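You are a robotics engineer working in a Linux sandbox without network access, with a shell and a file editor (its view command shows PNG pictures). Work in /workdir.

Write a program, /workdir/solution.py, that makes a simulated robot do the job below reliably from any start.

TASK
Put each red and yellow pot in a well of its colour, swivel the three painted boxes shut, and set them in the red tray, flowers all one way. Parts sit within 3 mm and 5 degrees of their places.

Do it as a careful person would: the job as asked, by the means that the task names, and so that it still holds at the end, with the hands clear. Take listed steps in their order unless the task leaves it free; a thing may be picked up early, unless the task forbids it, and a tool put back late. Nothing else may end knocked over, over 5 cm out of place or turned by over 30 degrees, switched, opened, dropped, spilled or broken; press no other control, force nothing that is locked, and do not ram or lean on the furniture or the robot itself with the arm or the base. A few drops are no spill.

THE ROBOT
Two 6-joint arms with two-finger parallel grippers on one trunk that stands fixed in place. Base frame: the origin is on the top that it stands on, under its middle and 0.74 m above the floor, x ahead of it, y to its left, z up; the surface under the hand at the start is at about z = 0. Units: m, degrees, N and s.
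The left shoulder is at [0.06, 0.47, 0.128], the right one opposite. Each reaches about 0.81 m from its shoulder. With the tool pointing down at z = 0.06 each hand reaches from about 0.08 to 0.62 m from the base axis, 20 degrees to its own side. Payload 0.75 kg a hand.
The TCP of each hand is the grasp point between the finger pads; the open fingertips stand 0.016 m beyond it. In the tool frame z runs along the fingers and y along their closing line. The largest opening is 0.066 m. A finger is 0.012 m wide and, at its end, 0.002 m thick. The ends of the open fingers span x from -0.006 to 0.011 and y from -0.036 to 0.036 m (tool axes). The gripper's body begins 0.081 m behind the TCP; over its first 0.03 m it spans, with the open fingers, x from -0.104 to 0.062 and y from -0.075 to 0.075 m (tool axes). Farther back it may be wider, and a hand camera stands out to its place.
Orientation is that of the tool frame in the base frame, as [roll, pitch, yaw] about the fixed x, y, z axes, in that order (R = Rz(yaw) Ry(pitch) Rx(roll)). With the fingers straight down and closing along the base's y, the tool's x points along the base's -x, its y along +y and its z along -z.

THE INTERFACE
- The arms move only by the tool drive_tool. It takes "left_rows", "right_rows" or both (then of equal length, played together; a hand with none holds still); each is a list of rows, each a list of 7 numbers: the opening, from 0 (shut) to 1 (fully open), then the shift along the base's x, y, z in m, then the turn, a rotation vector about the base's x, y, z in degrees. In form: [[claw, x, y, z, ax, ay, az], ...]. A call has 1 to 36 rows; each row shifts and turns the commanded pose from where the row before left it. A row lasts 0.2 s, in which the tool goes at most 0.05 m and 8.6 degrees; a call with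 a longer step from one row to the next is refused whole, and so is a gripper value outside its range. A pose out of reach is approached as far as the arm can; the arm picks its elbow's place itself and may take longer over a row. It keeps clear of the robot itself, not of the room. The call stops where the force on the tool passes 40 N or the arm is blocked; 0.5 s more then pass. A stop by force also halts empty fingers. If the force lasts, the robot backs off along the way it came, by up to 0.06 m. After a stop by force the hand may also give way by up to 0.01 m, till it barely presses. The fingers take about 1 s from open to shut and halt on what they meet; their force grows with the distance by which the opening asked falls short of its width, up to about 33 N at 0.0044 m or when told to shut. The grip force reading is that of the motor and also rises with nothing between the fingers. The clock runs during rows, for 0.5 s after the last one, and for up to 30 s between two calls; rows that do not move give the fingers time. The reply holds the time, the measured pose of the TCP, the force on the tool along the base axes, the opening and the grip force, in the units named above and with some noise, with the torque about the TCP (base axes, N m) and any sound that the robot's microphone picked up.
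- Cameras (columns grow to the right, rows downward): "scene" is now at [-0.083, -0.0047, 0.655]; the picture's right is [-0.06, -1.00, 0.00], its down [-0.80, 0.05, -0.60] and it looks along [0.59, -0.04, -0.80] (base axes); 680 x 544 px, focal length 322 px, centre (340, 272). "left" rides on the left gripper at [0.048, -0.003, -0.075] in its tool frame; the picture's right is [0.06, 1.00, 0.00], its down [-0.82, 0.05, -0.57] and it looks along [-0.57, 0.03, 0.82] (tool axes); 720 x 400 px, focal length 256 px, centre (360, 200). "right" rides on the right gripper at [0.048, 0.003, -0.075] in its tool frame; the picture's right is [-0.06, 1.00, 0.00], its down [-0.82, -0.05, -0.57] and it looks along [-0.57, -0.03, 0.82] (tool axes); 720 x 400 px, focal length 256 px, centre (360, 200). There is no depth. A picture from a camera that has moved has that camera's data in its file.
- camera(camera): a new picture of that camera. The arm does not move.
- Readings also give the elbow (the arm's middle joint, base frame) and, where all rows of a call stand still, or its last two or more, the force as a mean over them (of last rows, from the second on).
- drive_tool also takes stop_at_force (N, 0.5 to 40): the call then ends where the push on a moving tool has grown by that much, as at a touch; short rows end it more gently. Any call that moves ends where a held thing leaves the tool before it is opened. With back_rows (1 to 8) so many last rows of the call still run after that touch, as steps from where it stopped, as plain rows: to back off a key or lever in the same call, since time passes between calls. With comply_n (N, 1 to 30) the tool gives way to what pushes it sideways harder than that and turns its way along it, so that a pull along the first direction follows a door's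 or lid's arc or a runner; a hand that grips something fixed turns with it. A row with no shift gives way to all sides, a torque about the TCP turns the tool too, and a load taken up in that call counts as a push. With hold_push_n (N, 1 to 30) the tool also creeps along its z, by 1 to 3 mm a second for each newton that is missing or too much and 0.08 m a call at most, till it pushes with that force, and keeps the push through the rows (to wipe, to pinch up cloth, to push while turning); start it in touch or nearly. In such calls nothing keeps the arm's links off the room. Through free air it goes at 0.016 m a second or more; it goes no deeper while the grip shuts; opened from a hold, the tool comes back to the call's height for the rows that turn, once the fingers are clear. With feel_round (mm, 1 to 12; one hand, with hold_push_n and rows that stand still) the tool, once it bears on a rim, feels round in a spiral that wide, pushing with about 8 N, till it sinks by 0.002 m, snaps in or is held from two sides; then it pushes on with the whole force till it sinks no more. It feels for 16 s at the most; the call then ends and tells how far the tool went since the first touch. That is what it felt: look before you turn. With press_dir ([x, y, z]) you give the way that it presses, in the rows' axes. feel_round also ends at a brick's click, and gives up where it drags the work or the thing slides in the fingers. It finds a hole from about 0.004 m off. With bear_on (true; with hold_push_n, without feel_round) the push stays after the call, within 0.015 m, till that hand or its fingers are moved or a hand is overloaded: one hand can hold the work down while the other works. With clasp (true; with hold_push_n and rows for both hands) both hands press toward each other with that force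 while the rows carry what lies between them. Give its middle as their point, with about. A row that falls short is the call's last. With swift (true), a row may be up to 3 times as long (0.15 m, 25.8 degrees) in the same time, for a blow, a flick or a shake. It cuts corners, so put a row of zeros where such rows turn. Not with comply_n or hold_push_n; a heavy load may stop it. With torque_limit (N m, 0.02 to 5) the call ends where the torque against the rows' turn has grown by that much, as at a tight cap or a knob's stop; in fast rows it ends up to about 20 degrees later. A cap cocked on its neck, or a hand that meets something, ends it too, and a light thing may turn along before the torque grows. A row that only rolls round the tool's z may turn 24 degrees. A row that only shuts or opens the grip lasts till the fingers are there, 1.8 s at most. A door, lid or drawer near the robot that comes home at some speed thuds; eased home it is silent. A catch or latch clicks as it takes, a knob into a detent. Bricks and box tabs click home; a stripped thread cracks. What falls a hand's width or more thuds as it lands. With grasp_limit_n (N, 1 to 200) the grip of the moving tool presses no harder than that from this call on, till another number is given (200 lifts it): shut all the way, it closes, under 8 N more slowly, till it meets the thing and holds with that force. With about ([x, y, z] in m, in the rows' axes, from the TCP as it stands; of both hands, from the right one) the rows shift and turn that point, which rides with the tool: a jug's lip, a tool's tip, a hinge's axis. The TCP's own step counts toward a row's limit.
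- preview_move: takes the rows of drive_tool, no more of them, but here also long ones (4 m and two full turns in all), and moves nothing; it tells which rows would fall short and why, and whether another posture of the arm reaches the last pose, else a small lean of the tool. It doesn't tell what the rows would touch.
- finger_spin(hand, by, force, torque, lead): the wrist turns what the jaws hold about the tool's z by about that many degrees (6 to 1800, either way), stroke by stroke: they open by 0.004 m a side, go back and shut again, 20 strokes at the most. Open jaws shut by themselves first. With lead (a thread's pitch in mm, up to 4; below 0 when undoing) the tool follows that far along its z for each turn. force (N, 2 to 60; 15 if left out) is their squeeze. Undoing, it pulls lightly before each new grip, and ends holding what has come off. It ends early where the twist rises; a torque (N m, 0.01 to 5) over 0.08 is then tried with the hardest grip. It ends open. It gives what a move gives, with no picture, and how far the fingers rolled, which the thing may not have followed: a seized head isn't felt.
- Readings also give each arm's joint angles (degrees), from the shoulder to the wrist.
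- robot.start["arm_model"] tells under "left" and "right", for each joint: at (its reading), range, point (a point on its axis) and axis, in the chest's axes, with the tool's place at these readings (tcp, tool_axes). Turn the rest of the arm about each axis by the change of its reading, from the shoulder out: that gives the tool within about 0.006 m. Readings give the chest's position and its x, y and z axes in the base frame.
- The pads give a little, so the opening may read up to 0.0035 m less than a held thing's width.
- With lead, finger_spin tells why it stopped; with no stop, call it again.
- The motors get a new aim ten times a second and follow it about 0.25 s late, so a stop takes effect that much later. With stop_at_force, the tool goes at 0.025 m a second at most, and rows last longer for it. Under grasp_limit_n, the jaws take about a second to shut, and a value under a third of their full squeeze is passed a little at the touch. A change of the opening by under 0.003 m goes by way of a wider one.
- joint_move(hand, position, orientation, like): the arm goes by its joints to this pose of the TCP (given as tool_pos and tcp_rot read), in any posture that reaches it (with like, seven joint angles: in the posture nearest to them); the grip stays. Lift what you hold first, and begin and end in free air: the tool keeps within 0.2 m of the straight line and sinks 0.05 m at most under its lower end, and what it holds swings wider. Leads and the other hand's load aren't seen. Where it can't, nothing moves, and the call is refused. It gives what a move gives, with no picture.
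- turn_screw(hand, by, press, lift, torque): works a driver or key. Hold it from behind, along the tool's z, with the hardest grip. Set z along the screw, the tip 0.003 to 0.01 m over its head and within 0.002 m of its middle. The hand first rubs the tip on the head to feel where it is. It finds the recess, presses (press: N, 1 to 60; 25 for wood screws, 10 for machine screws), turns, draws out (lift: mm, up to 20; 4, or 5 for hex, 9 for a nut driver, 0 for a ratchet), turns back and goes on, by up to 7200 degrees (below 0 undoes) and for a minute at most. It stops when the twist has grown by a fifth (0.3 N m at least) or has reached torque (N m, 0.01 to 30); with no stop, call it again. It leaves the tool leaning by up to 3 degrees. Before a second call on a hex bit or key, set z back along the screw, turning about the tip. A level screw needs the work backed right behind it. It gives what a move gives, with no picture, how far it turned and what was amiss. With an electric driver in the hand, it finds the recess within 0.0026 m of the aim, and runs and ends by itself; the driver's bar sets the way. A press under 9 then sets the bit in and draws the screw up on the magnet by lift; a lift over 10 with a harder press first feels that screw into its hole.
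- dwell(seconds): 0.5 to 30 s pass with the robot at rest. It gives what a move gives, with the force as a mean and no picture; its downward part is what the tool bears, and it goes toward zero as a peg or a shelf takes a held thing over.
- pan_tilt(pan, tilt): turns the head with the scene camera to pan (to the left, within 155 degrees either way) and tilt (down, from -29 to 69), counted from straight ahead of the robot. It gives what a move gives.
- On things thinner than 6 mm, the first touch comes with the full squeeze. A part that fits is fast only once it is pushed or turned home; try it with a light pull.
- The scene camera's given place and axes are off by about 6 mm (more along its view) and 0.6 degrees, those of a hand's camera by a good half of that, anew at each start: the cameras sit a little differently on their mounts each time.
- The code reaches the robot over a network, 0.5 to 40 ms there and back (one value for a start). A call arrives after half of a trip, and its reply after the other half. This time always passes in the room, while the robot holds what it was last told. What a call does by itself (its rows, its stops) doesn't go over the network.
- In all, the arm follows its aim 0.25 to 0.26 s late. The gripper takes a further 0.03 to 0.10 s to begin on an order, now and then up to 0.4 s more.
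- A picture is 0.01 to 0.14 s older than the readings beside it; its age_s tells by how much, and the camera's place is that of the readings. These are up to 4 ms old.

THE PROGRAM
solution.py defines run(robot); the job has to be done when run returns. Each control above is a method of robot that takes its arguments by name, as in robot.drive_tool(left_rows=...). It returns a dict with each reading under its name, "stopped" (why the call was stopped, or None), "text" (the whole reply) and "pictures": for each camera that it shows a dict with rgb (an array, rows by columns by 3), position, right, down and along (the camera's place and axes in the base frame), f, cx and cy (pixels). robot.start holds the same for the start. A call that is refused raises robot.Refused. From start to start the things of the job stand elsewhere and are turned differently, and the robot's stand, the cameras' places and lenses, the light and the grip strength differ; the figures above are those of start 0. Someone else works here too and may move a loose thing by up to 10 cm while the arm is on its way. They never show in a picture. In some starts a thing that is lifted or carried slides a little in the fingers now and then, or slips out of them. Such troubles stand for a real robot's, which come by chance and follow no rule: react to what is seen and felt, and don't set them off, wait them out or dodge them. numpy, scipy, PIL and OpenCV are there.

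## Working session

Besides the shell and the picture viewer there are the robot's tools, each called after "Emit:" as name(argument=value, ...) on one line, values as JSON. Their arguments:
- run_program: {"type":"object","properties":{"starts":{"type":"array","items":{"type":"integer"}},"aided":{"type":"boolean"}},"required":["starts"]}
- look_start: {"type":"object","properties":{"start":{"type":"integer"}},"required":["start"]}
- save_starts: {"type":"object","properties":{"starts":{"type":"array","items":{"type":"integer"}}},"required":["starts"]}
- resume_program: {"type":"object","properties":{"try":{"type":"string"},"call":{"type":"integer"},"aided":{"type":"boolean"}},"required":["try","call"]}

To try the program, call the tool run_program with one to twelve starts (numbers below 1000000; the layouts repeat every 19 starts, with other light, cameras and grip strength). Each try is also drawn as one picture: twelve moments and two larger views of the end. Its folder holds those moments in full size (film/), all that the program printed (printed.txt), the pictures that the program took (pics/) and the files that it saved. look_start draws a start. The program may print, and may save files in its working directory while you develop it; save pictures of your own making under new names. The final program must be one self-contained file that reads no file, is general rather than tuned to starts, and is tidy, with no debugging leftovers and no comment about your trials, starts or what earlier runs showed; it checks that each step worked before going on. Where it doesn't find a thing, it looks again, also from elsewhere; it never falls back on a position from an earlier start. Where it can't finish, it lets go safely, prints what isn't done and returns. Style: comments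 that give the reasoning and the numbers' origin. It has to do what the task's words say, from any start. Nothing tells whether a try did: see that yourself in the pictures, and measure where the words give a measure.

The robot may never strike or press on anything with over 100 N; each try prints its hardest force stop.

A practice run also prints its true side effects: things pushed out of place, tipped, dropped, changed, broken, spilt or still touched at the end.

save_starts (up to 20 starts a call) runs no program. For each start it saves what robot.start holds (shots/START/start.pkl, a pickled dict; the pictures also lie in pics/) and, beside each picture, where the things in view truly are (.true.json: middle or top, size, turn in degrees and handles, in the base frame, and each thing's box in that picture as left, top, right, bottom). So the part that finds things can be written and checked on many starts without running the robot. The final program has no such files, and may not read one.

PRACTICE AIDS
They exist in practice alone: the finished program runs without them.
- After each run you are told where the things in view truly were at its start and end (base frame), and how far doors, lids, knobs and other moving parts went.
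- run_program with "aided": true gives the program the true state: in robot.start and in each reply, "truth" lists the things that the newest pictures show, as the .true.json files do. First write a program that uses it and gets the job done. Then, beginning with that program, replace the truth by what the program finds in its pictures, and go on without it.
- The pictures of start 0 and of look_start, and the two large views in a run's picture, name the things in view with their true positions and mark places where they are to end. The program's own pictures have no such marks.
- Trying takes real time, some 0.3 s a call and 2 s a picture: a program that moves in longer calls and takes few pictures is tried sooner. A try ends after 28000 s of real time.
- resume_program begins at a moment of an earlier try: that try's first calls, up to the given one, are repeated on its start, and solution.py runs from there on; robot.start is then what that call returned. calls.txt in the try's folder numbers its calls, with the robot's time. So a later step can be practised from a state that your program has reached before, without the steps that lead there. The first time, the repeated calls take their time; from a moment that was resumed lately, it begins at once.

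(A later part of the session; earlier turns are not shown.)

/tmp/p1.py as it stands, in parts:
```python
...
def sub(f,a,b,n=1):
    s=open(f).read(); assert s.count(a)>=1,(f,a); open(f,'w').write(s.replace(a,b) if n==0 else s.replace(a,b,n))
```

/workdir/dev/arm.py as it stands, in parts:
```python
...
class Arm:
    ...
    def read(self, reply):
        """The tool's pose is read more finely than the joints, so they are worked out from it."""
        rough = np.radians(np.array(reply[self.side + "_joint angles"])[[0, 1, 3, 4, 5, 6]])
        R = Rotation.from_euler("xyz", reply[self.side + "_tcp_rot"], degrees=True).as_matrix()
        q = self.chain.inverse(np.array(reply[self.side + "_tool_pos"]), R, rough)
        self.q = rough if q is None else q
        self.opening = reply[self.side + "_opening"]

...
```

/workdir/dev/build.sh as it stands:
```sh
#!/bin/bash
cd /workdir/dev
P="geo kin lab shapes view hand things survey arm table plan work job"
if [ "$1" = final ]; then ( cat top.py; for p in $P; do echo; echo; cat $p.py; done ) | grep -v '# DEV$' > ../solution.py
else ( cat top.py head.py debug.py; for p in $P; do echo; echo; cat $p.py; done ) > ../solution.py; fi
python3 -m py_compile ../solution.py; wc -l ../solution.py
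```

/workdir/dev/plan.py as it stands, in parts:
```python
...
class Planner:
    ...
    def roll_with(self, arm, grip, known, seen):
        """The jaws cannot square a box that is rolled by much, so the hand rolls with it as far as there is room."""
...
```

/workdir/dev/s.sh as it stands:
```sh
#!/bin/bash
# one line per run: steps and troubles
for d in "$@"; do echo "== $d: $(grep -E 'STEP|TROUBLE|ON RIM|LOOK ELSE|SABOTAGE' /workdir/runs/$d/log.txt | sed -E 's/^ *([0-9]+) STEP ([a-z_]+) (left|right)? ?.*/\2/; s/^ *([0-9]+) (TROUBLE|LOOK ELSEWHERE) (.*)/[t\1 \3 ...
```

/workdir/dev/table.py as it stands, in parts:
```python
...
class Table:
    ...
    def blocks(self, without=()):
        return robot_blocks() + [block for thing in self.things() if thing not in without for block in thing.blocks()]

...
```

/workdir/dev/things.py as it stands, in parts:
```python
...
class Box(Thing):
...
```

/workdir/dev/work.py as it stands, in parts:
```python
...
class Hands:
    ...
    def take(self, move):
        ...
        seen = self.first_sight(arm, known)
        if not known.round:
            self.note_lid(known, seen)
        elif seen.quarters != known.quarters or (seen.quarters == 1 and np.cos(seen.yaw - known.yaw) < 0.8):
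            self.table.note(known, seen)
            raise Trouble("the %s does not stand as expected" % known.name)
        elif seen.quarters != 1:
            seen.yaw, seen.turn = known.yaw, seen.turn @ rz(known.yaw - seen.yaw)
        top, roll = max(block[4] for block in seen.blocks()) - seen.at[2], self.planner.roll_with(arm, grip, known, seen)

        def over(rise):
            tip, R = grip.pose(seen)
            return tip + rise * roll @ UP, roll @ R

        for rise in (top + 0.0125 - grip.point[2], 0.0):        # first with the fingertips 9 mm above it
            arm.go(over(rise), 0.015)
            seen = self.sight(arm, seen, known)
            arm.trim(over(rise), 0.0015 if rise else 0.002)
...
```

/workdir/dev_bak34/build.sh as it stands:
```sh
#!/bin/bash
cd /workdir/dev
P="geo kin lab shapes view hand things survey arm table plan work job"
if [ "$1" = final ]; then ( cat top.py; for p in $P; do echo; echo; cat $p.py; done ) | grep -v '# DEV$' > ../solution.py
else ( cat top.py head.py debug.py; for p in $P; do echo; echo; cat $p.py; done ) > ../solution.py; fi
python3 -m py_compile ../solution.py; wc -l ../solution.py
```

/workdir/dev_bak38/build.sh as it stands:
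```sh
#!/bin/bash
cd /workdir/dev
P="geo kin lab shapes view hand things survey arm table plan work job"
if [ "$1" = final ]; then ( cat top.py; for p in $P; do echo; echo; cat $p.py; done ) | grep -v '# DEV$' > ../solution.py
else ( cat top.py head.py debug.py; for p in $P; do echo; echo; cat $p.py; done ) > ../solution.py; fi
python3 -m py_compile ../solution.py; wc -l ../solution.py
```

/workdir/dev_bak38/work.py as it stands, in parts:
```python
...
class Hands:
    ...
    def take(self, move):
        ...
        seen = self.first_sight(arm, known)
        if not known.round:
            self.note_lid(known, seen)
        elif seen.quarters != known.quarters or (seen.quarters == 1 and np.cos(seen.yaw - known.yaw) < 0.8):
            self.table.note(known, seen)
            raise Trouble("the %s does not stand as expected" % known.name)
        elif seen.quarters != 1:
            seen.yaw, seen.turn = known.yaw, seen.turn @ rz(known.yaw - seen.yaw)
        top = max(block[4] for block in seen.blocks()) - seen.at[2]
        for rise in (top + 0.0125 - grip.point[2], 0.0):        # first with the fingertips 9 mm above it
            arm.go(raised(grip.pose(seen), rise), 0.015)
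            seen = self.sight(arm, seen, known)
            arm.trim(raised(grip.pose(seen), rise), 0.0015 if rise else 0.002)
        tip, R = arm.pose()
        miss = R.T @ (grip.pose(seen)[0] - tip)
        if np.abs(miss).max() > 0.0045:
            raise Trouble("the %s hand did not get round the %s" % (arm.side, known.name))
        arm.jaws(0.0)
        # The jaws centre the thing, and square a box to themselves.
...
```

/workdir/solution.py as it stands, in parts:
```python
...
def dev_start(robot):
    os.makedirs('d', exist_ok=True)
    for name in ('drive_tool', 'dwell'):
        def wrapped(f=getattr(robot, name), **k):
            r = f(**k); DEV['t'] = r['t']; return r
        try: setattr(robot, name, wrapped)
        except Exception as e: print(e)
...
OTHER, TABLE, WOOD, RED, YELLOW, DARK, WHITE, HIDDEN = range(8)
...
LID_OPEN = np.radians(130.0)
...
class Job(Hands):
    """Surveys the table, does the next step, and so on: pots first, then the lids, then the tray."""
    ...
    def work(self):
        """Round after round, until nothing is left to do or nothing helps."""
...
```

```bash
cd /workdir/dev; cat /tmp/p1.py | head -12; python3 - <<'E'
exec(open('/tmp/p1.py').read())
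sub('work.py', """        top, roll = max(block[4] for block in seen.blocks()) - seen.at[2], self.planner.roll_with(arm, grip, known, seen)
""", """        top = max(block[4] for block in seen.blocks()) - seen.at[2]
        roll = self.planner.roll_with(arm, grip, known, seen)
""")
E
cd ../runs; ../dev/s.sh 038_start4021 | tail -40; sed -n 205,225p 038_start4021/calls.txt | cut -c1-160; cat ../dev/arm.py
```

```text
import re
def sub(f,a,b,n=1):
    s=open(f).read(); assert s.count(a)>=1,(f,a); open(f,'w').write(s.replace(a,b) if n==0 else s.replace(a,b,n))
== 038_start4021: calibrate calibrate fill fill fill fill fill fill shut shut shut [t416 the box is not where it was ] shut [t437 the lid has no room to turn ] shut [t462 [(np.int64(1), 'lid(s) not shut'), (3, 'box(es) not in the tray' [t462 [(np.int64(1), 'lid(s) not shut'), (3, 'box(es) not in the tray' shut shut [t526 [(np.int64(1), 'lid(s) not shut'), (3, 'box(es) not in the tray' [t526 [(np.int64(1), 'lid(s) not shut'), (3, 'box(es) not in the tray' [t526 [(np.int64(1), 'lid(s) not shut'), (3, 'box(es) not in the tray' [t526 [(np.int64(1), 'lid(s) not shut'), (3, 'box(es) not in the tray' [t526 [(np.int64(1), 'lid(s) not shut'), (3, 'box(es) not in the tray' [t526 [(np.int64(1), 'lid(s) not shut'), (3, 'box(es) not in the tray' 
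205 553.5 s pan_tilt
206 553.6 s camera
207 564.5 s pan_tilt
208 564.5 s camera
209 576.1 s pan_tilt
210 576.1 s camera
211 588.8 s pan_tilt
212 588.8 s camera
213 600.4 s pan_tilt
214 600.5 s camera
# ---- The arms ----

DOWN = np.diag([-1.0, 1.0, -1.0])       # the tool pointing down, its camera looking toward +x
FULL_OPENING = 0.066
HAND_LENGTH = 0.216                     # from the fingertips back to the wrist's centre, in the arm model
STRETCH = 0.606                         # from the shoulder to the wrist with the elbow straight, likewise

# A joint stays put until its aim is this far away: its friction over its stiffness, as the readings show it.
PLAY = np.radians([0.28, 0.52, 0.45, 0.12, 0.12, 0.22])
# Gravity bends the joints by so much for each metre that the wrist stands out from the shoulder, likewise.
DROOP = np.radians([0.0, 2.9, 0.7, 0.0, -0.8, 0.0])
# What the calibrated arm model leaves open of the hand's height and tilts: 0.7 mm and a third of a degree.
SCATTER = np.diag([0.0007, 0.006, 0.006]) ** 2
# Far from where it was calibrated, the model may be off by some 4 mm more in height.
NEW_POSTURE = np.diag(0.004 ** 2 * (np.arange(12) == 8))


class Trouble(Exception):
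    """A step did not work out; the caller lets go safely and looks at the table afresh."""


def attitude(yaw, lean=0.0):
    """Tool rotation: the camera looks toward yaw, and the fingers lean that way from the vertical."""
    return rz(yaw) @ turn([0.0, -lean, 0.0]) @ DOWN


def heading(R):
    """The yaw of a hand or a thing, read from its y axis, which stays level when a hand leans."""
    return np.arctan2(-R[0, 1], R[1, 1])


def raised(pose, by):
    return pose[0] + by * UP, pose[1]


class Arm:
    """One arm. Its poses are (point between the fingertips, tool rotation), corrected by what the camera taught."""

    def __init__(self, robot, side):
        self.robot, self.side = robot, side
        self.sign = 1.0 if side == "left" else -1.0
        self.chain = Chain(robot.start["arm_model"][side], np.array(robot.start["chest position"]))
        self.read(robot.start)
        self.claw = self.opening
        # The hand starts out commanded straight down, and hangs a little below that.
        p, R = self.chain.forward(self.q)
        self.aim = self.chain.inverse(p + 0.004 * UP, attitude(heading(R)) if R[2, 2] < -0.998 else R, self.q)
        self.sag = self.aim - self.q + self.droop(self.q)       # how far the joints rest from their aim, droop aside
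        self.forget()
        view = View(robot.start["pictures"][side])
        self.optics = view.axes @ R
        self.mount = locate_mount(view, R.T @ (view.place - p), self.optics, self.opening)
        self.load, self.hold = None, None       # the thing held, and its (R, t) from the fingertips in the tool's axes
        self.parked = False

    def forget(self):
        """Start afresh with what the hand's camera is to teach."""
        self.calibrated, self.setbacks = False, 0
        # Unknown errors of the readings: six joint zeros, then a shift and a turn in the tool's frame.
        # The task gives their effect: some millimetres and 2 to 6 degrees at the fingertips.
        self.error = np.zeros(12)
        self.doubt = np.diag(np.r_[np.radians([0.6, 0.6, 0.6, 2.5, 2.5, 3.0]), [0.002] * 3, [0.007] * 3] ** 2)
        # The arm's base turn and shift against the scene camera's map, which is itself off by 6 mm and 0.6 degrees.
        self.shift, self.map_doubt = np.zeros(3), np.diag([0.025, 0.008, 0.008]) ** 2

    def read(self, reply):
        """The tool's pose is read more finely than the joints, so they are worked out from it."""
        rough = np.radians(np.array(reply[self.side + "_joint angles"])[[0, 1, 3, 4, 5, 6]])
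        R = Rotation.from_euler("xyz", reply[self.side + "_tcp_rot"], degrees=True).as_matrix()
        q = self.chain.inverse(np.array(reply[self.side + "_tool_pos"]), R, rough)
        self.q = rough if q is None else q
        self.opening = reply[self.side + "_opening"]

    def pose(self):
        p, R = self.chain.forward(self.q + self.error[:6])
        return p + R @ (TIP + self.error[6:9]) + self.shift, R @ turn(self.error[9:])

    def solve(self, pose, near=None):
        """Joint readings for a pose, or None if it lies beyond the joints' ranges."""
        R = pose[1] @ turn(-self.error[9:])
        if near is None:
            bearing = self.polar(pose[0])[0]
            near = np.array([-self.sign * bearing, 0.3, 1.5, 0.0, 1.3, self.sign * wrap(heading(R) - bearing)])
        q = self.chain.inverse(pose[0] - self.shift - R @ (TIP + self.error[6:9]), R, near + self.error[:6])
        if q is None:
            return None
        q = q - self.error[:6]
        margin = np.radians([3, 3, 7, 3, 3, 3])         # a nearly straight elbow cannot be steered finely
        inside = ((q > self.chain.range[:, 0] + margin) & (q < self.chain.range[:, 1] - margin)).all()
        return q if inside and q[4] > 0.2 else None     # a straight wrist would have to flip over

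    def angles(self, poses):
        """Joint readings along a way that starts where the arm is, or None."""
        angles = [self.q]
        for pose in poses:
            angles.append(self.solve(pose, angles[-1]))
            if angles[-1] is None:
                return None
        return angles[1:]

    def polar(self, point):
        """Bearing and distance from the shoulder, seen from above."""
        d = point[..., :2] - self.chain.shoulder[:2]
        return np.arctan2(d[..., 1], d[..., 0]), np.linalg.norm(d, axis=-1)

    def stretch(self, tips, turns):
        """Distance from the shoulder to the wrist for these poses."""
        return np.linalg.norm(tips - self.shift - HAND_LENGTH * turns[..., 2] - self.chain.shoulder, axis=-1)

    def above(self, pose, height):
        """The pose raised, and drawn in toward the shoulder if it would else stretch the arm to its limit."""
        tip, R = raised(pose, height)
        return tip - max(self.stretch(tip, R) - STRETCH + 0.008, 0.0) * rz(self.polar(tip)[0])[:, 0], R

    def droop(self, q):
        p, R = self.chain.forward(q)
        return DROOP * self.polar(p + (TIP_Z - HAND_LENGTH) * R[:, 2])[1]

    def aim_for(self, q):
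        """The aim under which the joints come to rest at q."""
        return q + self.sag - self.droop(q)

    def line(self, a, b, pace, bow=(0.0, 0.0)):
        """Poses from a to b, one for each row, easing in and out. The way runs round the shoulder (its middle
        shifted in bearing and radius by bow), and the wrist turns the way that its range allows."""
        ends = []
        for p, R in (a, b):
            bearing, radius = self.polar(p)
            yaw = bearing + wrap(heading(R) - bearing)
            ends.append(np.r_[bearing, radius, p[2], yaw, rotvec(rz(-yaw) @ R @ DOWN)])
        change = ends[1] - ends[0]
        span = np.abs(change[:3]) + np.pi * np.abs(np.r_[bow, 0.0])
        length = np.linalg.norm(span * [max(ends[0][1], ends[1][1]), 1.0, 1.0])
        count = int(np.ceil(1.3 * max(length / pace, np.linalg.norm(change[3:]) / 0.135, 0.01)))
        even, poses = np.arange(1, count + 1) / count, []
        for s in even - 0.28 * np.sin(2 * np.pi * even) / (2 * np.pi):
            bearing, radius, z, yaw, *tilt = ends[0] + s * change
            bearing, radius = (bearing, radius) + np.sin(np.pi * s) * np.array(bow)
            flat = self.chain.shoulder[:2] + radius * np.array([np.cos(bearing), np.sin(bearing)])
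            poses.append((np.r_[flat, z], rz(yaw) @ turn(tilt) @ DOWN))
        return poses

    def rows(self, aims):
        """drive_tool rows that lead the joints' aim through these angles; a row allows 0.05 m and 8.6 degrees."""
        rows, (p, R) = [], self.chain.forward(self.aim)
        for aim in aims:
            p2, R2 = self.chain.forward(aim)
            shift, spin = p2 - p, np.degrees(rotvec(R2 @ R.T))
            parts = int(max(np.linalg.norm(shift) / 0.049, np.linalg.norm(spin) / 8.5)) + 1
            rows += [[float(v) for v in np.r_[min(self.claw / FULL_OPENING, 1.0), shift / parts, spin / parts]]] * parts
            p, R = p2, R2
        self.aim = aims[-1]
        return rows

    def send(self, rows):
        """Play the rows; raises Trouble if the arm is stopped or loses its load."""
        self.parked = False
        rows = dev_sabotage(self, rows)  # DEV
        for first in range(0, len(rows), 36):
            reply = self.robot.drive_tool(**{self.side + "_rows": rows[first:first + 36]})
            self.read(reply)
            stop = reply["stopped"] or ("out of reach" if "out of reach" in reply["text"] else None)
            if stop:
                self.aim = self.aim_for(self.q)     # the command ended somewhere unknown, close to where the arm is
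                log("STOP", self.side, reply["text"][:400].replace("\n", " | "), self.opening)  # DEV
            if self.load and (stop or self.opening < 0.02):
                self.read(self.robot.dwell(seconds=1.0))        # time for empty fingers to shut
                if not self.holding():
                    load, self.load = self.load, None
                    raise Trouble("the %s slipped out of the %s hand" % (load.name, self.side))
            if stop:
                raise Trouble("the %s arm was stopped: %s" % (self.side, stop))

    def holding(self):
        """The pads give by up to 3.5 mm; a wider reading means that the thing sits askew."""
        return -0.006 < self.opening - self.load.width < 0.003

    def jaws(self, opening):
        self.claw = opening
        self.send(self.rows([self.aim]))

    def drive(self, poses, free=True):
        """Go through the poses. Every joint's aim leads by its play, and is centred again at the end,
        so that the arm does not creep. A free move also shows how far the joints sag."""
        angles, aims, last, lead = self.angles(poses), [], self.q, np.zeros(6)
        if angles is None:
            raise Trouble("the %s arm cannot reach a pose" % self.side)
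        for q in angles:
            moved = np.abs(q - last) > np.radians(0.04)
            lead = np.where(moved, PLAY * np.sign(q - last), lead)
            last = np.where(moved, q, last)
            aims.append(self.aim_for(last) + lead)
        far = np.abs(last - self.q).max() > 0.2
        self.send(self.rows(aims + [aims[-1], aims[-1] - lead]))
        log("  drive %d" % len(poses), (self.pose()[0] - poses[-1][0]) * 1000, np.degrees(last - self.q), "sag", np.degrees(self.sag))  # DEV
        if free:
            # After a long way the miss is mostly a change of sag; after a short one it is mostly chance.
            self.sag = self.sag + (0.8 if far else 0.35) * np.clip(last - self.q, -0.03, 0.03)

    def go(self, pose, pace=0.02, free=True):
        self.drive(self.line(self.pose(), pose, pace), free)

    def trim(self, pose, tolerance):
        """Bring the fingertips within the tolerance of a pose close by. The big joints jump by 2 mm
        once they move at all, so the last millimetres are made by tilting the wrist."""
        for _ in range(4):
            tip, R = self.pose()
            miss, twist = pose[0] - tip, wrap(heading(pose[1]) - heading(R))
            miss[:2] += self.slope()[:2] * miss[2]       # as it will be after a dip to that height
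            tilt = np.linalg.norm(rotvec(rz(twist) @ R @ pose[1].T))
            if abs(miss[2]) > 0.0022 or np.linalg.norm(miss[:2]) > 0.0035 or tilt > 0.025:
                self.go(pose, 0.008)
            elif max(np.linalg.norm(miss[:2]), abs(twist) * BOX_HALF[0]) > tolerance:
                lever = HAND_LENGTH * R[:, 2]
                swing = np.cross(lever, miss * [1, 1, 0]) / HAND_LENGTH ** 2
                self.drive([(tip + np.cross(swing, lever), rz(twist) @ turn(swing) @ R)])
            else:
                break

    def slope(self):
        """The fingertips' way per metre of descent if the shoulder alone moves."""
        way = np.cross(self.chain.jacobian(self.q + self.error[:6])[3:, 1], self.pose()[0] - self.chain.shoulder)
        return way / -way[2]

    def dip(self, z):
        """Down to this height by the shoulder alone. A straight line strays by 2 mm, as the joints break loose
        one after another; the arc of one joint keeps true, unless a jerk shakes the wrist loose. So the arm
        first rests for four rows, and then sinks by half a millimetre a row."""
        step = (z - self.pose()[0][2]) / self.chain.jacobian(self.q + self.error[:6])[2, 1]
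        goal = self.aim_for(self.q)[1] + np.sign(step) * PLAY[1] + step
        aims = np.tile(self.aim, (25, 1))
        aims[:, 1] += (goal - self.aim[1]) * np.clip(np.arange(-3, 22) / 20, 0.0, 1.0)
        before = self.q  # DEV
        self.send(self.rows(aims))
        log("dip", np.degrees(self.q - before), "%.1f" % np.degrees(step))  # DEV

    def points(self):
        """The outside of the hand and of what it holds, from the fingertips in the tool's axes."""
        points = hand_points(max(self.opening, self.claw))
        if self.load:
            points = np.vstack([points, self.load.skin() @ self.hold[0].T + self.hold[1]])
        return points

    def see(self):
        """A picture with the fingers and their load blanked out. It also shows how the load sits."""
        tip, R = self.pose()
        picture = self.robot.camera(camera=self.side)["pictures"][self.side]
        view = View(picture, tip + R @ (self.mount - TIP), self.optics @ R.T)
        dev_picture(self, view, picture)  # DEV
        for side in (-1, 1):
            view.hide(view.pixel((finger_outline(self.opening, side) - self.mount) @ self.optics.T), 4)
        if self.load:
            self.follow_load(view)
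            for solid in self.load.solids():
                pixels = view.pixel((solid @ self.hold[0].T + self.hold[1] + TIP - self.mount) @ self.optics.T)
                view.hide(pixels[hull(pixels)], 3)
        return view

    def follow_load(self, view):
        """A held thing can slide along the pads and pivot between them, but hardly move otherwise."""
        def held(x):
            return turn(x[3:6]) @ self.hold[0], turn(x[3:6]) @ self.hold[1] + x[:3]

        def pose(x):
            R, t = held(x)
            return self.optics @ R, self.optics @ (t + TIP - self.mount), x[6]

        guess = np.r_[np.zeros(6), self.load.lid]
        spread = np.diag([0.004, 0.0008, 0.004, 0.06 if self.load.round else 0.012, 0.12, 0.01, 0.02]) ** 2
        # The wide search finds a load that has slid, but may also catch on the painted ring behind a pot.
        fits = [Fit(view, self.load.edges, pose, guess, spread, wide + (6, 4, 2.5, 2)) for wide in ((), (24, 16, 10))]
        fit = max(fits, key=lambda fit: fit.merit - fit.surprise)
        dev_fit("hold " + self.load.name, view, self.load.edges, pose, fit, fit.x * [1000, 1000, 1000, 57.3, 57.3, 57.3, 57.3])  # DEV
        if fit.share > 0.4:
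            self.hold, self.load.lid = held(fit.x), fit.x[6]

    def measure(self, view, guesses, level, again=False):
        """The thing as this picture shows it near the best of the guesses, or None. If it stands level, its size
        and slant in the picture also tell the hand's true height and tilt, which refines the arm's errors.
        When it is seen again, a few edges will do, and what they leave open stays as it was guessed."""
        tip, R = self.pose()
        effect = np.c_[self.chain.jacobian(self.q + self.error[:6]), block_diag(R, R)][2:5]

        def pose(x, thing):
            """x holds the thing's x, y, yaw and lid, then the errors of the hand's height and tilts.
            If the thing may lean, these stand for its own height and tilts, the other way round."""
            correction, pivot = turn([x[5], x[6], 0.0]), tip if level else thing.at
            axes = view.axes @ correction.T
            place = pivot + x[4] * UP + correction @ (view.place - pivot)
            return axes @ rz(x[2]), axes @ (np.r_[x[:2], thing.at[2]] - place), x[3]

        def attempt(thing, doubt):
            expected = effect @ doubt @ effect.T + SCATTER if level else np.diag([0.008, 0.12, 0.12]) ** 2
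            spread = block_diag(np.diag([0.008, 0.008, thing.yaw_spread, 0.06]) ** 2, expected)
            guess = np.r_[thing.at[:2], thing.yaw, thing.lid, 0.0, -thing.tilt[:2]]
            fit = Fit(view, thing.edges, functools.partial(pose, thing=thing), guess, spread, (12, 8, 5, 3, 2))
            # What is less likely has to fit clearly better. A thing seen again is expected within about 2 mm.
            handicap = thing.handicap + 0.12 * fit.sought * (doubt is not self.doubt)
            handicap += again * np.sum((fit.x[:2] - guesses[0].at[:2]) ** 2) / 0.002 ** 2
            return fit.merit - handicap, fit, thing, doubt, expected

        attempts = [attempt(thing, self.doubt) for thing in guesses]
        # Only a first look may doubt the hand's height; the few edges of a later one would fit a wrong height too.
        if level and not again and max(fit.share for _, fit, *_ in attempts[:2]) < 0.88:
            attempts += [attempt(thing, self.doubt + NEW_POSTURE) for thing in guesses]
        _, fit, thing, doubt, expected = max(attempts, key=lambda entry: entry[0])
        # If only parallel edges have caught, the thing may lie anywhere along them: seek the edges that run across.
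        variances, ways = np.linalg.eigh(fit.covariance[:2, :2])
        if not again and fit.found and variances[1] > 0.004 ** 2:
            places = [np.r_[fit.x[:2] + step * ways[:, 1], thing.at[2]] for step in np.arange(-0.024, 0.025, 0.004)]
            slid = [attempt(thing.moved(place, *fit.x[2:4]), doubt) for place in places]
            attempts += [entry for entry in slid if np.trace(entry[1].covariance[:2, :2]) < 0.0015 ** 2]
            _, fit, thing, doubt, expected = max(attempts, key=lambda entry: entry[0])
            log("  slid")  # DEV
        dev_fit(thing.name + "-Q" * getattr(thing, "quarters", 0) + "-L" * (doubt is not self.doubt), view, thing.edges, functools.partial(pose, thing=thing), fit, np.r_[fit.x * [1000, 1000, 57.3, 57.3, 1000, 57.3, 57.3], np.sqrt(np.diag(fit.covariance))[:3] * [1000, 1000, 57.3]])  # DEV
        # A calibrated arm is never 15 mm off in height; such a fit has taken the thing for something else.
        mistaken = level and self.calibrated and abs(fit.x[4]) > 0.015
        if mistaken or fit.share < thing.least_share or fit.found < (8 if again else 15):
            return None
        # A Kalman step on the arm's errors. The larger the correction, the better the fit has to be.
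        if level and not thing.round and fit.found >= 25 and fit.share > 0.65 + 20 * abs(fit.x[4]):
            gain = doubt @ effect.T @ np.linalg.inv(expected)
            self.error = self.error + gain @ fit.x[4:]
            self.doubt = doubt - gain @ (expected - fit.covariance[4:, 4:]) @ gain.T
            self.relocate(view)
        turned, at, lid = fit.pose
        seen = thing.moved(view.place + view.axes.T @ at, heading(view.axes.T @ turned), lid)
        seen.turn, seen.share = view.axes.T @ turned, fit.share
        if not level:
            seen.tilt = -np.r_[fit.x[5:], 0.0]
        return seen

    def relocate(self, view):
        """Give the view the camera's place according to what is now known of the arm."""
        tip, R = self.pose()
        view.place, view.axes = tip + R @ (self.mount - TIP), self.optics @ R.T

    def register(self, view, seen, known):
        """Draw the arm's idea of the table toward the scene camera's, by a thing that both have seen,
        so that obstacles are where the map has them. Returns the thing seen, in the new terms."""
        effect = np.c_[np.cross(self.chain.axes[0], seen.at - self.chain.shoulder)[:2], np.eye(2)]
        self.map_doubt = self.map_doubt + np.diag([0.0, 0.002, 0.002]) ** 2     # the two maps differ in scale too
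        expected, miss = effect @ self.map_doubt @ effect.T + np.eye(2) * 0.0025 ** 2, (known.at - seen.at)[:2]
        if miss @ np.linalg.solve(expected, miss) > 3.5 ** 2:                    # it has been moved meanwhile
            return seen
        gain = self.map_doubt @ effect.T @ np.linalg.inv(expected)
        change, place, axes = gain @ miss, view.place, view.axes
        self.error[0] += change[0]
        self.shift[:2] += change[1:]
        self.map_doubt = self.map_doubt - gain @ effect @ self.map_doubt
        self.relocate(view)
        swing = view.axes.T @ axes
        seen.at, seen.turn = view.place + swing @ (seen.at - place), swing @ seen.turn
        seen.yaw = heading(seen.turn)
        return seen
```

```bash
cd /workdir/runs; grep SURVEY 038_start4021/log.txt | tail -3; cd ../dev; cat > exp_far.py <<'E'


def run(robot):
    dev_start(robot)
    robot.start["pictures"] = {s: robot.camera(camera=s)["pictures"][s] for s in ("left", "right")}
    job = Job(robot)
    table = job.table
    for arm in job.arms: arm.parked = True
    def full(at, yaw, lid=0.0):
        b = Box(at, np.radians(yaw), lid); b.filled = {RED: True, YELLOW: True}; b.shut = lid == 0; b.checked = True
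        return b
    table.boxes = [full([0.169, 0.170, 0], -5), full([0.388, 0.265, 0], 115), full([0.623, -0.222, 0], 131, LID_OPEN)]
    job.work()
    undone = ["%d %s" % item for item in job.undone()]
    print("Not done: " + "; ".join(undone) if undone else "Done.")
E
grep -n "class Box" -A25 things.py | head -50; ./build.sh; cat exp_far.py >> ../solution.py; python3 -m py_compile ../solution.py
```

```text
  526 SURVEY #76 cpu 249 b(386,263,113,l0RYS|0.99 0.89) b(166,167,-5,l0RYS|1.00 0.78) b(622,-229,131,l132RY|0.78 0.54) t(332,14,5|0.00 0.00)
  526 SURVEY #77 cpu 260 b(390,266,115,l0RYS|1.00 0.91) b(171,170,-6,l0RYS|1.00 0.87) b(627,-226,131,l130RY|0.77 0.50) t(337,16,5|0.00 0.00)
  526 SURVEY #78 cpu 269 b(389,266,114,l0RYS|0.99 0.87) b(169,169,-6,l0RYS|1.00 0.85) b(626,-226,132,l128RY|0.78 0.43) t(334,16,5|0.00 0.00)
47:class Box(Thing):
48-    name, width = "box", 2 * BOX_HALF[1]
49-    least_share = 0.5       # of its edges must fit; shadows and neighbours may spoil the rest
50-
51-    def __init__(self, at, yaw=0.0, lid=0.0):
52-        super().__init__(at, yaw, lid)
53-        # Only a close look with a hand's camera makes a box count as filled, shut or seated.
54-        self.filled, self.shut, self.seated = {RED: False, YELLOW: False}, False, False
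55-        self.checked = True                             # false while it is unknown what its wells hold
56-        self.confirmed = False                          # seen seated since a hand was last among the pockets
57-        self.pocket = None                              # the pocket that it is in or over
58-        self.on_tray = False
59-
60-    def succeed(self, old):
61-        """Takes over what close looks have shown of the same box, and returns itself."""
62-        self.filled, self.checked, self.shut = old.filled, old.checked, old.shut and self.lid < AJAR
63-        if self.shut:
64-            self.lid = 0.0
65-        return self
66-
67-    def probes(self, gap):
68-        return box_probes(self.lid, gap)
69-
70-    def edges(self, view, R, t, lid):
71-        return box_edges(view, R, t, lid, self.pocket is not None)
72-
2636 ../solution.py
```

Emit:
resume_program(try="038_start4021", call=214)

```text
start 4021: the program ran to its end; ended at 1230 s after 166 calls; force stops 0; side effects: none; picture: runs/039_start4021/film.png
truly, at the start (base frame, m): red gift tray middle [0.329, 0.022, 0.008], turned -85.0 degrees; painted pine box middle [0.153, 0.19, 0.013], turned 11.0 degrees; yellow pot middle [0.454, -0.135, 0.009], turned 40.0 degrees; red pot middle [0.159, 0.1, 0.009], turned 129.0 degrees; painted pine box middle [0.378, 0.265, 0.013], turned 139.0 degrees; yellow pot middle [0.451, -0.043, 0.009], turned 152.0 degrees; red pot middle [0.189, -0.125, 0.009], turned -168.0 degrees; painted pine box middle [0.618, -0.229, 0.013], turned 139.0 degrees; yellow pot middle [0.446, -0.292, 0.009], turned 18.0 degrees; red pot middle [0.169, -0.338, 0.009], turned -34.0 degrees; brass top nut middle [0.298, -0.38, 0.023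], turned -90.0 degrees; green bead middle [0.293, -0.455, 0.028], turned -90.0 degrees; painted swivel lid middle [0.443, 0.206, 0.03], turned to 130.0 degrees (shut 0.0, open 135.0); painted swivel lid middle [0.066, 0.176, 0.03], turned to 130.0 degrees (shut 0.0, open 135.0); short lamp arm middle [0.388, -0.465, 0.012], turned -88.0 degrees; long lamp arm middle [0.463, -0.475, 0.012], turned -88.0 degrees
truly, at the end (base frame, m): red gift tray middle [0.329, 0.022, 0.008], turned -85.0 degrees; painted pine box middle [0.161, 0.179, 0.013], turned -4.0 degrees; yellow pot middle [0.567, -0.355, 0.011], turned 8.0 degrees; painted pine box middle [0.381, 0.274, 0.013], turned 117.0 degrees; painted pine box middle [0.546, -0.343, 0.013], turned 147.0 degrees; red pot middle [0.525, -0.332, 0.011], turned -3.0 degrees; green bead middle [0.293, -0.455, 0.028], turned -90.0 degrees; red bead middle [0.293, -0.535, 0.02], turned -90.0 degrees; brass top nut middle [0.298, -0.38, 0.023], turned -90.0 degrees; short lamp arm middle [0.388, -0.465, 0.012], turned -88.0 degrees; long lamp arm middle [0.463, -0.475, 0.012], turned -88.0 degrees; painted swivel lid middle [0.381, 0.274, 0.03], turned to -0.0 degrees (shut 0.0, open 135.0); marble lamp base middle [0.338, -0.7, 0.084], turned -90.0 degrees; painted swivel lid middle [0.161, 0.179, 0.03], turned to -0.0 degrees (shut 0.0, open 135.0); painted swivel lid middle [0.614, -0.397, 0.03], turned to 123.3 degrees (shut 0.0, open 135.0)
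truly, parts that move: painted swivel lid turns from 0 (shut) to 135 (open) degrees: 130 at the start, 130 to 130 on the way, 130 at the end; painted swivel lid turns from 0 (shut) to 135 (open) degrees: 130 at the start, 130 to 130 on the way, 130 at the end; painted swivel lid turns from 0 (shut) to 135 (open) degrees: 130 at the start, -0 to 130.2 on the way, -0 at the end; painted swivel lid turns from 0 (shut) to 135 (open) degrees: 130 at the start, 130 to 130 on the way, 130 at the end; painted swivel lid turns from 0 (shut) to 135 (open) degrees: 129.8 at the start, 129.8 to 129.8 on the way, 129.8 at the end; painted swivel lid turns from 0 (shut) to 135 (open) degrees: 130 at the start, 130 to 130 on the way, 130 at the end; painted swivel lid turns from 0 (shut) to 135 (open) degrees: 130.2 at the start, 130.2 to 130.2 on the way, 130.2 at the end; painted swivel lid turns from 0 (shut) to 135 (open) degrees: 129.7 at the start, 129.7 to 129.7 on the way, 129.7 at the end
Setback: the box is not where it was
Setback: the box is not where it was
Setback: the right arm cannot reach a pose
Setback: the box is not where it was
Setback: the right arm cannot reach a pose
Setback: the box is not where it was
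Setback: the right arm cannot reach a pose
Setback: the right arm was stopped: out of reach
Setback: the right arm cannot reach a pose
Setback: the right arm cannot reach a pose
Setback: the right arm cannot reach a pose
Setback: the box is not where it was
Setback: the right arm cannot reach a pose
Setback: the box is not where it was
Setback: the lid has no room to turn
Setback: the right arm cannot reach a pose
Setback: the right arm cannot reach a pose
Setback: the right arm cannot reach a pose
Setback: the box is not where it was
Setback: the right arm cannot reach a pose
Setback: the box is not where it was
Setback: the right hand did not get round the box
Not done: 1 lid(s) not shut; 3 box(es) not in the tray
```

```bash
cd /workdir/runs; grep -v "  drive" 039_start4021/log.txt | grep -v '^ *File\|^    ' | cut -c1-230 | head -150
```

```text
  616   fit #2 box share 0.96 n 101 [160.4 178.   -4.1   0.2   1.1   1.3  -0.3   0.7   0.5   0.1]
  616 offset [-7.9 13.8  0.1] 2.0
  616 travel left [169.3 169.   75. ] yaw -24 room 0.016 z [74.1 74.2 74.3 74.4 74.5 74.7 74.8 74.9 75. ]
  621   fit #3 box share 0.93 n 80 [169.1 168.9  -4.8   0.8   0.7  -0.6   0.9   0.8   2.3   2.8]
  621 offset [-1.7 -2.1 -0.4] 2.0
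  621 error [-0.4 -0.1 -0.1 -0.1  0.9  0.2] [-0.1  0.1 -0.4] [ 0.1  0.3 -0. ]
  621 travel left [259.9 470.1 250. ] yaw -0 room 0.016 z [ 74.8  95.3 121.4 153.8 187.8 217.3 240.2]
  625 SURVEY #4 cpu 19 b(169,169,-7,l0RYS|1.00 0.84) b(388,265,115,l0RYS|0.99 0.87) b(626,-226,132,l129RY|0.77 0.44) t(334,16,5|0.00 0.00)
  625 STEP calibrate right
  625 travel right [320.6  -8.5  75. ] yaw 15 room 0.016 z [244.1 231.6 217.4 200.5 180.9 159.5 138.2 145.7 164.7 144.3 104.3]
  639   fit #5 tray share 0.92 n 561 [334.3  18.2   4.8   0.    4.1   3.    1.    0.1   0.1   0. ]
  639 offset [-3.9 12.6  0.3] -1.0
  639 travel right [320.6  -8.5  75. ] yaw 106 room 0.016 z [86.  85.  83.7 82.2 80.5 78.8 77.3 76.  75. ]
  643   fit #6 tray share 0.93 n 512 [333.7  16.    4.    0.   -0.1  -0.2  -0.    0.2   0.1   0. ]
  643 offset [-0.5 -0.2  0.1] -1.0
  643 error [-0.7 -0.3 -0.2  2.2 -1.5 -0.4] [ 0.   0.  -0.2] [-0.1  0.1 -0. ]
  643 travel right [ 259.9 -469.9  250. ] yaw -0 room 0.016 z [ 77.1  89.9 104.4 121.6 141.7 163.6 185.4 205.5 222.7 237.2 250. ]
  649 SURVEY #7 cpu 29 b(169,169,-6,l0RYS|1.00 0.84) b(389,266,114,l0RYS|0.98 0.86) b(626,-226,132,l129RY|0.78 0.44) t(334,16,5|0.00 0.00)
  649 LOOK ELSEWHERE [(np.int64(1), 'lid(s) not shut'), (3, 'box(es) not in the tray')]
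  649 SURVEY #8 cpu 38 b(388,267,115,l0RYS|1.00 0.91) b(169,171,-7,l0RYS|1.00 0.82) b(624,-224,132,l130RY|0.83 0.50) t(334,18,5|0.00 0.00)
  649 STEP carry_aside right box (624,-224)->(516,-240) merit 0.82 grip x-0 z18 yaw 180 lean 32 open 63
  649 travel right [ 614.1 -229.8   74.5] yaw -48 room 0.016 z [249.6 232.1 210.7 184.2 154.6 126.1 102.1  83. ]
  673   fit #9 box share 0.89 n 229 [ 618.7 -236.   130.   130.3   16.8    1.8   -2.8    0.3    0.2    0.1]
  673 TROUBLE the box is not where it was 
  673 travel right [ 259.9 -469.9  250. ] yaw -0 room -1.000 z [ 70.8  88.8 110.7 137.8 168.  197.2 221.8 241.3]
  679 SURVEY #10 cpu 44 b(388,268,115,l0RYS|0.99 0.89) b(169,171,-7,l0RYS|1.00 0.84) b(625,-223,132,l128RY|0.83 0.48) t(334,18,5|0.00 0.00)
  679 STEP carry_aside right box (625,-223)->(516,-240) merit 0.42 grip x-0 z18 yaw 180 lean 32 open 63
  679 travel right [ 614.9 -229.7   74.5] yaw -48 room 0.016 z [246.9 229.7 208.6 182.5 153.4 125.3 101.7  82.9]
  687   fit #11 box share 0.91 n 224 [ 619.1 -235.3  130.   130.5   16.2    1.6   -2.9    0.3    0.2    0.2]
  687 TROUBLE the box is not where it was 
  687 travel right [ 259.9 -469.9  250. ] yaw -0 room -1.000 z [ 73.8  91.5 113.  139.7 169.4 198.1 222.2 241.4]
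  693 SURVEY #12 cpu 56 b(388,268,115,l0RYS|0.99 0.90) b(169,171,-7,l0RYS|1.00 0.85) b(624,-223,132,l129RY|0.81 0.48) t(334,18,5|0.00 0.00)
  693 STEP carry_aside right box (624,-223)->(500,-208) merit 0.15 grip x0 z18 yaw 0 lean -32 open 63
  693 travel right [ 613.9 -229.8   74.5] yaw 132 room 0.008 z [246.9 235.9 223.8 209.6 193.2 175.  155.9 137.1 119.8 104.5  91.4  80. ]
  710   fit #13 box share 0.94 n 264 [ 628.  -228.8  130.   130.    -2.2   -0.4   -0.2    0.4    0.5    0.1]
  710 offset [ 2.4 -3.1  0.5] -1.0
  710 TROUBLE the right arm cannot reach a pose 
  710 travel right [ 259.9 -469.9  250. ] yaw -0 room 0.012 z [ 84.4  95.  106.7 120.3 136.  153.5 171.8 189.9 206.6 221.2 233.8 244.8]
  718 SURVEY #14 cpu 69 b(388,267,115,l0RYS|1.00 0.89) b(169,170,-7,l0RYS|1.00 0.86) b(624,-223,132,l129RY|0.83 0.48) t(334,18,5|0.00 0.00)
  718 STEP carry_aside right box (624,-223)->(516,-240) merit 0.01 grip x-0 z18 yaw 180 lean 32 open 63
  718 travel right [ 614.1 -229.9   74.5] yaw -48 room 0.016 z [252.5 234.6 212.9 186.  155.9 127.  102.6  83.2]
  731   fit #15 box share 0.90 n 229 [ 619.8 -234.2  130.5  130.4   13.1    1.5   -2.4    0.3    0.2    0.1]
  731 offset [ -8.2 -13.  -13. ] -1.0
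  733   fit #16 box share 0.00 n 0 [ 617.1 -233.6  131.   130.4    0.1   -0.    -0.     2.5    2.3    5.5]
  733 TROUBLE the box is not where it was 
  733 travel right [ 259.9 -469.9  250. ] yaw -0 room 0.016 z [ 53.3  64.4  89.6 120.8 155.6 189.2 217.5 240. ]
  737 SURVEY #17 cpu 73 b(388,267,115,l0RYS|0.99 0.90) b(169,170,-8,l0RYS|1.00 0.83) b(625,-224,132,l128RY|0.82 0.47) t(334,18,5|0.00 0.00)
  737 STEP calibrate right
  737 travel right [319.5  -7.8  75. ] yaw 15 room 0.016 z [241.6 229.3 215.4 198.7 179.3 158.3 137.3 145.2 164.3 124.3  84.3]
  745   fit #18 tray share 0.89 n 544 [334.   17.8   4.8   0.    3.8   3.2   1.1   0.1   0.1   0. ]
  745 offset [-4.1 10.6  0.3] -0.0
  745 travel right [319.5  -7.8  75. ] yaw 107 room 0.016 z [81.1 80.5 79.8 79.  78.  77.1 76.2 75.6 75. ]
  749   fit #19 tray share 0.93 n 514 [334.   18.6   4.    0.   -0.1  -0.3  -0.1   0.2   0.1   0. ]
  749 offset [0.2 0.1 0.1] -1.0
  749 error [-0.6 -0.3 -0.2  2.3 -1.6 -0.3] [ 0.   0.  -0.2] [-0.2  0.1 -0. ]
  749 travel right [ 259.9 -469.9  250. ] yaw -0 room 0.016 z [ 70.3  83.5  98.6 116.6 137.4 160.1 182.8 203.7 221.7 236.7 250. ]
  754 SURVEY #20 cpu 81 b(388,268,115,l0RYS|0.99 0.90) b(169,170,-8,l0RYS|1.00 0.83) b(624,-224,132,l129RY|0.83 0.51) t(334,18,5|0.00 0.00)
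  754 STEP carry_aside right box (624,-224)->(500,-208) merit -0.24 grip x0 z18 yaw 0 lean -32 open 63
  754 travel right [ 615.  -229.4   74.5] yaw 132 room 0.008 z [245.3 234.4 222.4 208.3 192.1 174.1 155.2 136.6 119.3 104.2  91.2  79.9]
  770   fit #21 box share 0.99 n 273 [ 628.  -226.7  130.1  130.    -1.    -0.6   -0.1    0.3    0.4    0.1]
  770 offset [ 3.5 -1.9  0.3] -1.0
  770 TROUBLE the right arm cannot reach a pose 
  770 travel right [ 259.9 -469.9  250. ] yaw -0 room 0.016 z [ 76.1  87.2  99.5 113.8 130.3 148.6 167.9 186.9 204.4 219.8 233.  244.5]
  776 SURVEY #22 cpu 93 b(388,268,115,l0RYS|0.99 0.87) b(169,171,-7,l0RYS|1.00 0.82) b(624,-223,132,l129RY|0.81 0.50) t(334,18,5|0.00 0.00)
  776 STEP carry_aside right box (624,-223)->(516,-240) merit -0.39 grip x-0 z18 yaw 180 lean 32 open 63
  776 travel right [ 613.9 -229.7   74.5] yaw -48 room 0.016 z [251.5 233.8 212.2 185.4 155.5 126.7 102.4  83.1]
  790   fit #23 box share 0.91 n 222 [ 617.8 -233.2  130.6  130.5   17.5    1.3   -3.     0.3    0.3    0.2]
  790 TROUBLE the box is not where it was 
  790 travel right [ 259.9 -469.9  250. ] yaw -0 room -1.000 z [ 79.3  96.4 117.3 143.1 171.9 199.7 223.1 241.7]
  796 SURVEY #24 cpu 99 b(388,267,115,l0RYS|0.99 0.89) b(169,171,-7,l0RYS|1.00 0.82) b(625,-224,132,l128RY|0.83 0.48) t(334,18,5|0.00 0.00)
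  796 STEP carry_aside right box (625,-224)->(500,-208) merit -0.65 grip x0 z18 yaw 0 lean -32 open 63
  796 travel right [ 614.9 -229.8   74.5] yaw 132 room 0.008 z [248.2 237.6 226.  212.5 197.  179.7 161.4 143.  125.7 110.2  96.8  85.1  74.5]
  807   fit #25 box share 0.96 n 270 [ 626.3 -224.4  130.6  130.1   -0.8   -0.2   -0.1    0.3    0.5    0.1]
  807 offset [ 1.2 -0.   0.5] -1.0
  807 TROUBLE the right arm cannot reach a pose 
  807 travel right [ 259.9 -469.9  250. ] yaw -0 room 0.016 z [ 84.1  94.2 105.4 118.2 133.  149.5 167.1 184.6 201.1 215.9 228.8 239.9 250. ]
  813 SURVEY #26 cpu 104 b(389,268,116,l0RYS|1.00 0.88) b(169,170,-8,l0RYS|1.00 0.84) b(625,-224,132,l128RY|0.82 0.46) t(334,18,5|0.00 0.00)
  813 STEP carry_aside right box (625,-224)->(516,-240) merit -0.79 grip x-0 z18 yaw 180 lean 32 open 63
  813 travel right [ 614.3 -230.    74.5] yaw -48 room 0.016 z [252.4 234.5 212.8 185.9 155.9 126.9 102.6  83.2]
  821   fit #27 box share 0.91 n 216 [ 620.6 -231.2  130.7  130.3    8.9    0.7   -1.4    0.3    0.2    0.2]
  821 offset [  0.3 -16.1  -1.9] -3.0
  822 STOP right t: 821.6 | left_tool_pos: [0.2598, 0.4805, 0.2643] | left_tcp_rot: [-179.3, 1.5, 179.4] | left_wrist_force: [0.1, -0.4, 0.1] | left_moment: [-0.03, 0.03, -0.01] | left_opening: 0.0657 | left_finger_force: 0.0 | le
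  822 TROUBLE the right arm was stopped: out of reach 
  822 travel right [ 259.9 -469.9  250. ] yaw -0 room -1.000 z [ 81.5  98.4 118.9 144.5 172.9 200.3 223.4 241.8]
  828 SURVEY #28 cpu 118 b(388,268,115,l0RYS|1.00 0.89) b(169,170,-8,l0RYS|1.00 0.82) b(624,-224,132,l130RY|0.81 0.51) t(334,18,5|0.00 0.00)
  828 STEP calibrate right
  828 travel right [319.4  -7.8  75. ] yaw 15 room 0.016 z [231.1 219.6 206.5 190.9 172.8 153.1 133.4 143.1 162.6 122.6  82.6]
  844   fit #29 tray share 0.92 n 572 [334.4  17.5   4.8   0.    3.7   3.2   1.1   0.1   0.1   0. ]
  844 offset [-3.5 10.2  0.3] -0.0
  844 travel right [319.4  -7.8  75. ] yaw 107 room 0.016 z [66.8 67.6 68.5 69.6 70.9 72.2 73.3 74.2 75. ]
  848   fit #30 tray share 0.93 n 508 [333.5  19.1   4.    0.   -0.1  -0.4  -0.    0.2   0.1   0. ]
  848 offset [-0.2  0.3  0.1] -1.0
  848 error [-0.6 -0.3 -0.2  2.3 -1.6 -0.3] [ 0.   0.  -0.2] [-0.2  0.1 -0. ]
  848 travel right [ 259.9 -469.9  250. ] yaw -0 room 0.016 z [ 70.2  83.5  98.5 116.5 137.4 160.1 182.8 203.7 221.7 236.7 250. ]
  854 SURVEY #31 cpu 130 b(388,267,115,l0RYS|0.99 0.88) b(169,170,-7,l0RYS|1.00 0.84) b(624,-223,132,l129RY|0.81 0.49) t(334,18,5|0.00 0.00)
  854 STEP carry_aside right box (624,-223)->(500,-208) merit -1.04 grip x0 z18 yaw 0 lean -32 open 63
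  854 travel right [ 614.8 -229.4   74.5] yaw 132 room 0.008 z [243.2 232.4 220.5 206.7 190.7 172.8 154.2 135.8 118.8 103.8  91.   79.8]
  873   fit #32 box share 0.98 n 278 [ 627.9 -226.2  129.9  130.2   -1.9   -0.5    0.1    0.2    0.2    0.1]
  873 offset [ 2.6 -0.6  0.5] -1.0
  873 TROUBLE the right arm cannot reach a pose 
  873 travel right [ 259.9 -469.9  250. ] yaw -0 room 0.016 z [ 67.7  79.3  92.2 107.1 124.4 143.7 163.9 183.8 202.2 218.3 232.2 244.3]
  879 SURVEY #33 cpu 145 b(388,267,115,l0RYS|0.99 0.88) b(169,170,-7,l0RYS|1.00 0.84) b(624,-223,132,l129RY|0.82 0.48) t(334,18,5|0.00 0.00)
  879 STEP carry_aside right box (624,-223)->(516,-240) merit -1.19 grip x-0 z18 yaw 180 lean 32 open 63
  879 travel right [ 614.1 -229.7   74.5] yaw -48 room 0.016 z [250.4 232.8 211.3 184.7 155.  126.4 102.3  83.1]
  895   fit #34 box share 0.83 n 211 [ 624.9 -229.4  130.7  130.5    5.     0.6   -0.7    0.3    0.2    0.1]
  895 offset [  3.1 -11.2  -1.1] -2.0
  895 TROUBLE the right arm cannot reach a pose 
  895 travel right [ 259.9 -469.9  250. ] yaw -0 room 0.016 z [ 73.3  91.  112.6 139.3 169.2 197.9 222.1 241.4]
  900 SURVEY #35 cpu 148 b(388,268,115,l0RYS|0.99 0.88) b(169,171,-7,l0RYS|1.00 0.84) b(624,-223,132,l129RY|0.82 0.50) t(334,18,5|0.00 0.00)
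  900 STEP carry_aside right box (624,-223)->(500,-208) merit -1.35 grip x-14 z18 yaw 0 lean -32 open 63
  900 travel right [ 623.5 -239.9   74.5] yaw 132 room 0.016 z [248.3 237.2 224.9 210.7 194.2 175.8 156.6 137.6 120.1 104.7  91.5  80. ]
  908   fit #36 box share 0.97 n 301 [ 622.9 -217.   129.9  129.9    0.2   -0.4    0.2    0.2    0.2    0.1]
  908 offset [-1.3  6.5  0. ] -2.0
  908 TROUBLE the right arm cannot reach a pose 
  908 travel right [ 259.9 -469.9  250. ] yaw -0 room 0.016 z [ 70.6  82.   94.7 109.4 126.5 145.4 165.3 184.8 202.9 218.8 232.4 244.4]
  914 SURVEY #37 cpu 152 b(388,268,115,l0RYS|1.00 0.91) b(169,170,-8,l0RYS|1.00 0.82) b(625,-223,132,l128RY|0.83 0.49) t(334,18,5|0.00 0.00)
  914 STEP carry_aside right box (625,-223)->(516,-240) merit -1.58 grip x-0 z18 yaw 180 lean 32 open 63
  914 travel right [ 615.4 -229.4   74.5] yaw -48 room 0.016 z [252.  234.2 212.6 185.7 155.7 126.8 102.5  83.1]
  921   fit #38 box share 0.80 n 209 [ 620.8 -234.9  130.6  130.5   12.2    1.2   -1.5    0.3    0.2    0.1]
  921 offset [ -5.8 -12.9 -12.4] -2.0
  923   fit #39 box share 0.13 n 38 [ 628.9 -236.2  130.2  130.5   -0.1   -0.     0.     0.6    0.9    0.2]
  923 TROUBLE the box is not where it was 
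  923 travel right [ 259.9 -469.9  250. ] yaw -0 room 0.016 z [ 53.9  53.5  77.7 107.7 141.6 175.5 205.5 229.7 250. ]
  928 SURVEY #40 cpu 164 b(388,268,115,l0RYS|0.99 0.89) b(169,171,-7,l0RYS|1.00 0.84) b(624,-223,132,l129RY|0.81 0.45) t(334,18,5|0.00 0.00)
  928 STEP calibrate right
  928 travel right [319.3  -7.7  75. ] yaw 15 room 0.016 z [245.9 233.3 218.9 201.8 182.  160.4 138.9 146.1 164.9 124.9  84.9]
  944   fit #41 tray share 0.92 n 543 [334.2  17.8   4.8   0.    3.8   3.2   1.    0.1   0.1   0. ]
  944 offset [-3.6 10.3  0.3] -0.0
  944 travel right [319.3  -7.7  75. ] yaw 107 room 0.016 z [81.1 80.5 79.8 79.  78.  77.1 76.2 75.6 75. ]
  949   fit #42 tray share 0.92 n 502 [333.9  18.9   4.    0.   -0.1  -0.4  -0.    0.2   0.1   0. ]
  949 offset [0.3 0.1 0.1] -1.0
  949 error [-0.6 -0.3 -0.2  2.2 -1.6 -0.2] [ 0.   0.  -0.2] [-0.2  0.1 -0. ]
  949 travel right [ 259.9 -469.9  250. ] yaw -0 room 0.016 z [ 70.8  84.   99.  116.9 137.8 160.4 183.  203.8 221.7 236.8 250. ]
  954 SURVEY #43 cpu 168 b(388,267,115,l0RYS|1.00 0.89) b(169,170,-8,l0RYS|1.00 0.84) b(625,-223,132,l128RY|0.83 0.48) t(334,18,5|0.00 0.00)
  954 STEP carry_aside right box (625,-223)->(500,-208) merit -1.85 grip x0 z18 yaw 0 lean -32 open 63
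  954 travel right [ 615.6 -229.4   74.5] yaw 132 room 0.008 z [245.8 234.8 222.8 208.7 192.4 174.4 155.4 136.7 119.5 104.3  91.3  79.9]
  967   fit #44 box share 0.97 n 280 [ 627.7 -226.5  129.8  130.    -2.6   -0.2   -0.1    0.2    0.2    0.1]
  967 offset [ 1.1 -0.3  0.6] -2.0
  967 TROUBLE the right arm cannot reach a pose 
  967 travel right [ 259.9 -469.9  250. ] yaw -0 room 0.016 z [ 67.6  79.3  92.1 107.1 124.4 143.7 163.9 183.8 202.2 218.3 232.2 244.3]
  973 SURVEY #45 cpu 184 b(388,268,115,l0RYS|1.00 0.89) b(169,170,-8,l0RYS|1.00 0.82) b(624,-223,132,l129RY|0.81 0.46) t(334,18,5|0.00 0.00)
  973 STEP carry_aside right box (624,-223)->(516,-240) merit -1.98 grip x-0 z18 yaw 180 lean 32 open 63
  973 travel right [ 614.4 -229.5   74.5] yaw -48 room 0.016 z [251.3 233.6 212.  185.2 155.4 126.6 102.4  83.1]
  989   fit #46 box share 0.84 n 213 [ 622.8 -231.9  130.3  130.5   11.6    1.1   -1.7    0.3    0.2    0.1]
  989 offset [ -3.7 -10.  -12. ] -1.0
  991   fit #47 box share 0.15 n 44 [ 633.  -230.4  130.3  132.3   -0.1   -0.3   -0.4    0.3    0.5    0.2]
  991 TROUBLE the box is not where it was 
  991 travel right [ 259.9 -469.9  250. ] yaw -0 room -1.000 z [ 52.7  57.3  81.1 110.4 143.7 177.  206.3 230.1 250. ]
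  998 SURVEY #48 cpu 190 b(388,268,115,l0RYS|0.99 0.90) b(169,171,-7,l0RYS|1.00 0.83) b(625,-224,132,l128RY|0.82 0.46) t(334,18,5|0.00 0.00)
  998 STEP shut [ 624.7 -223.6] right 0.41 0.52
```

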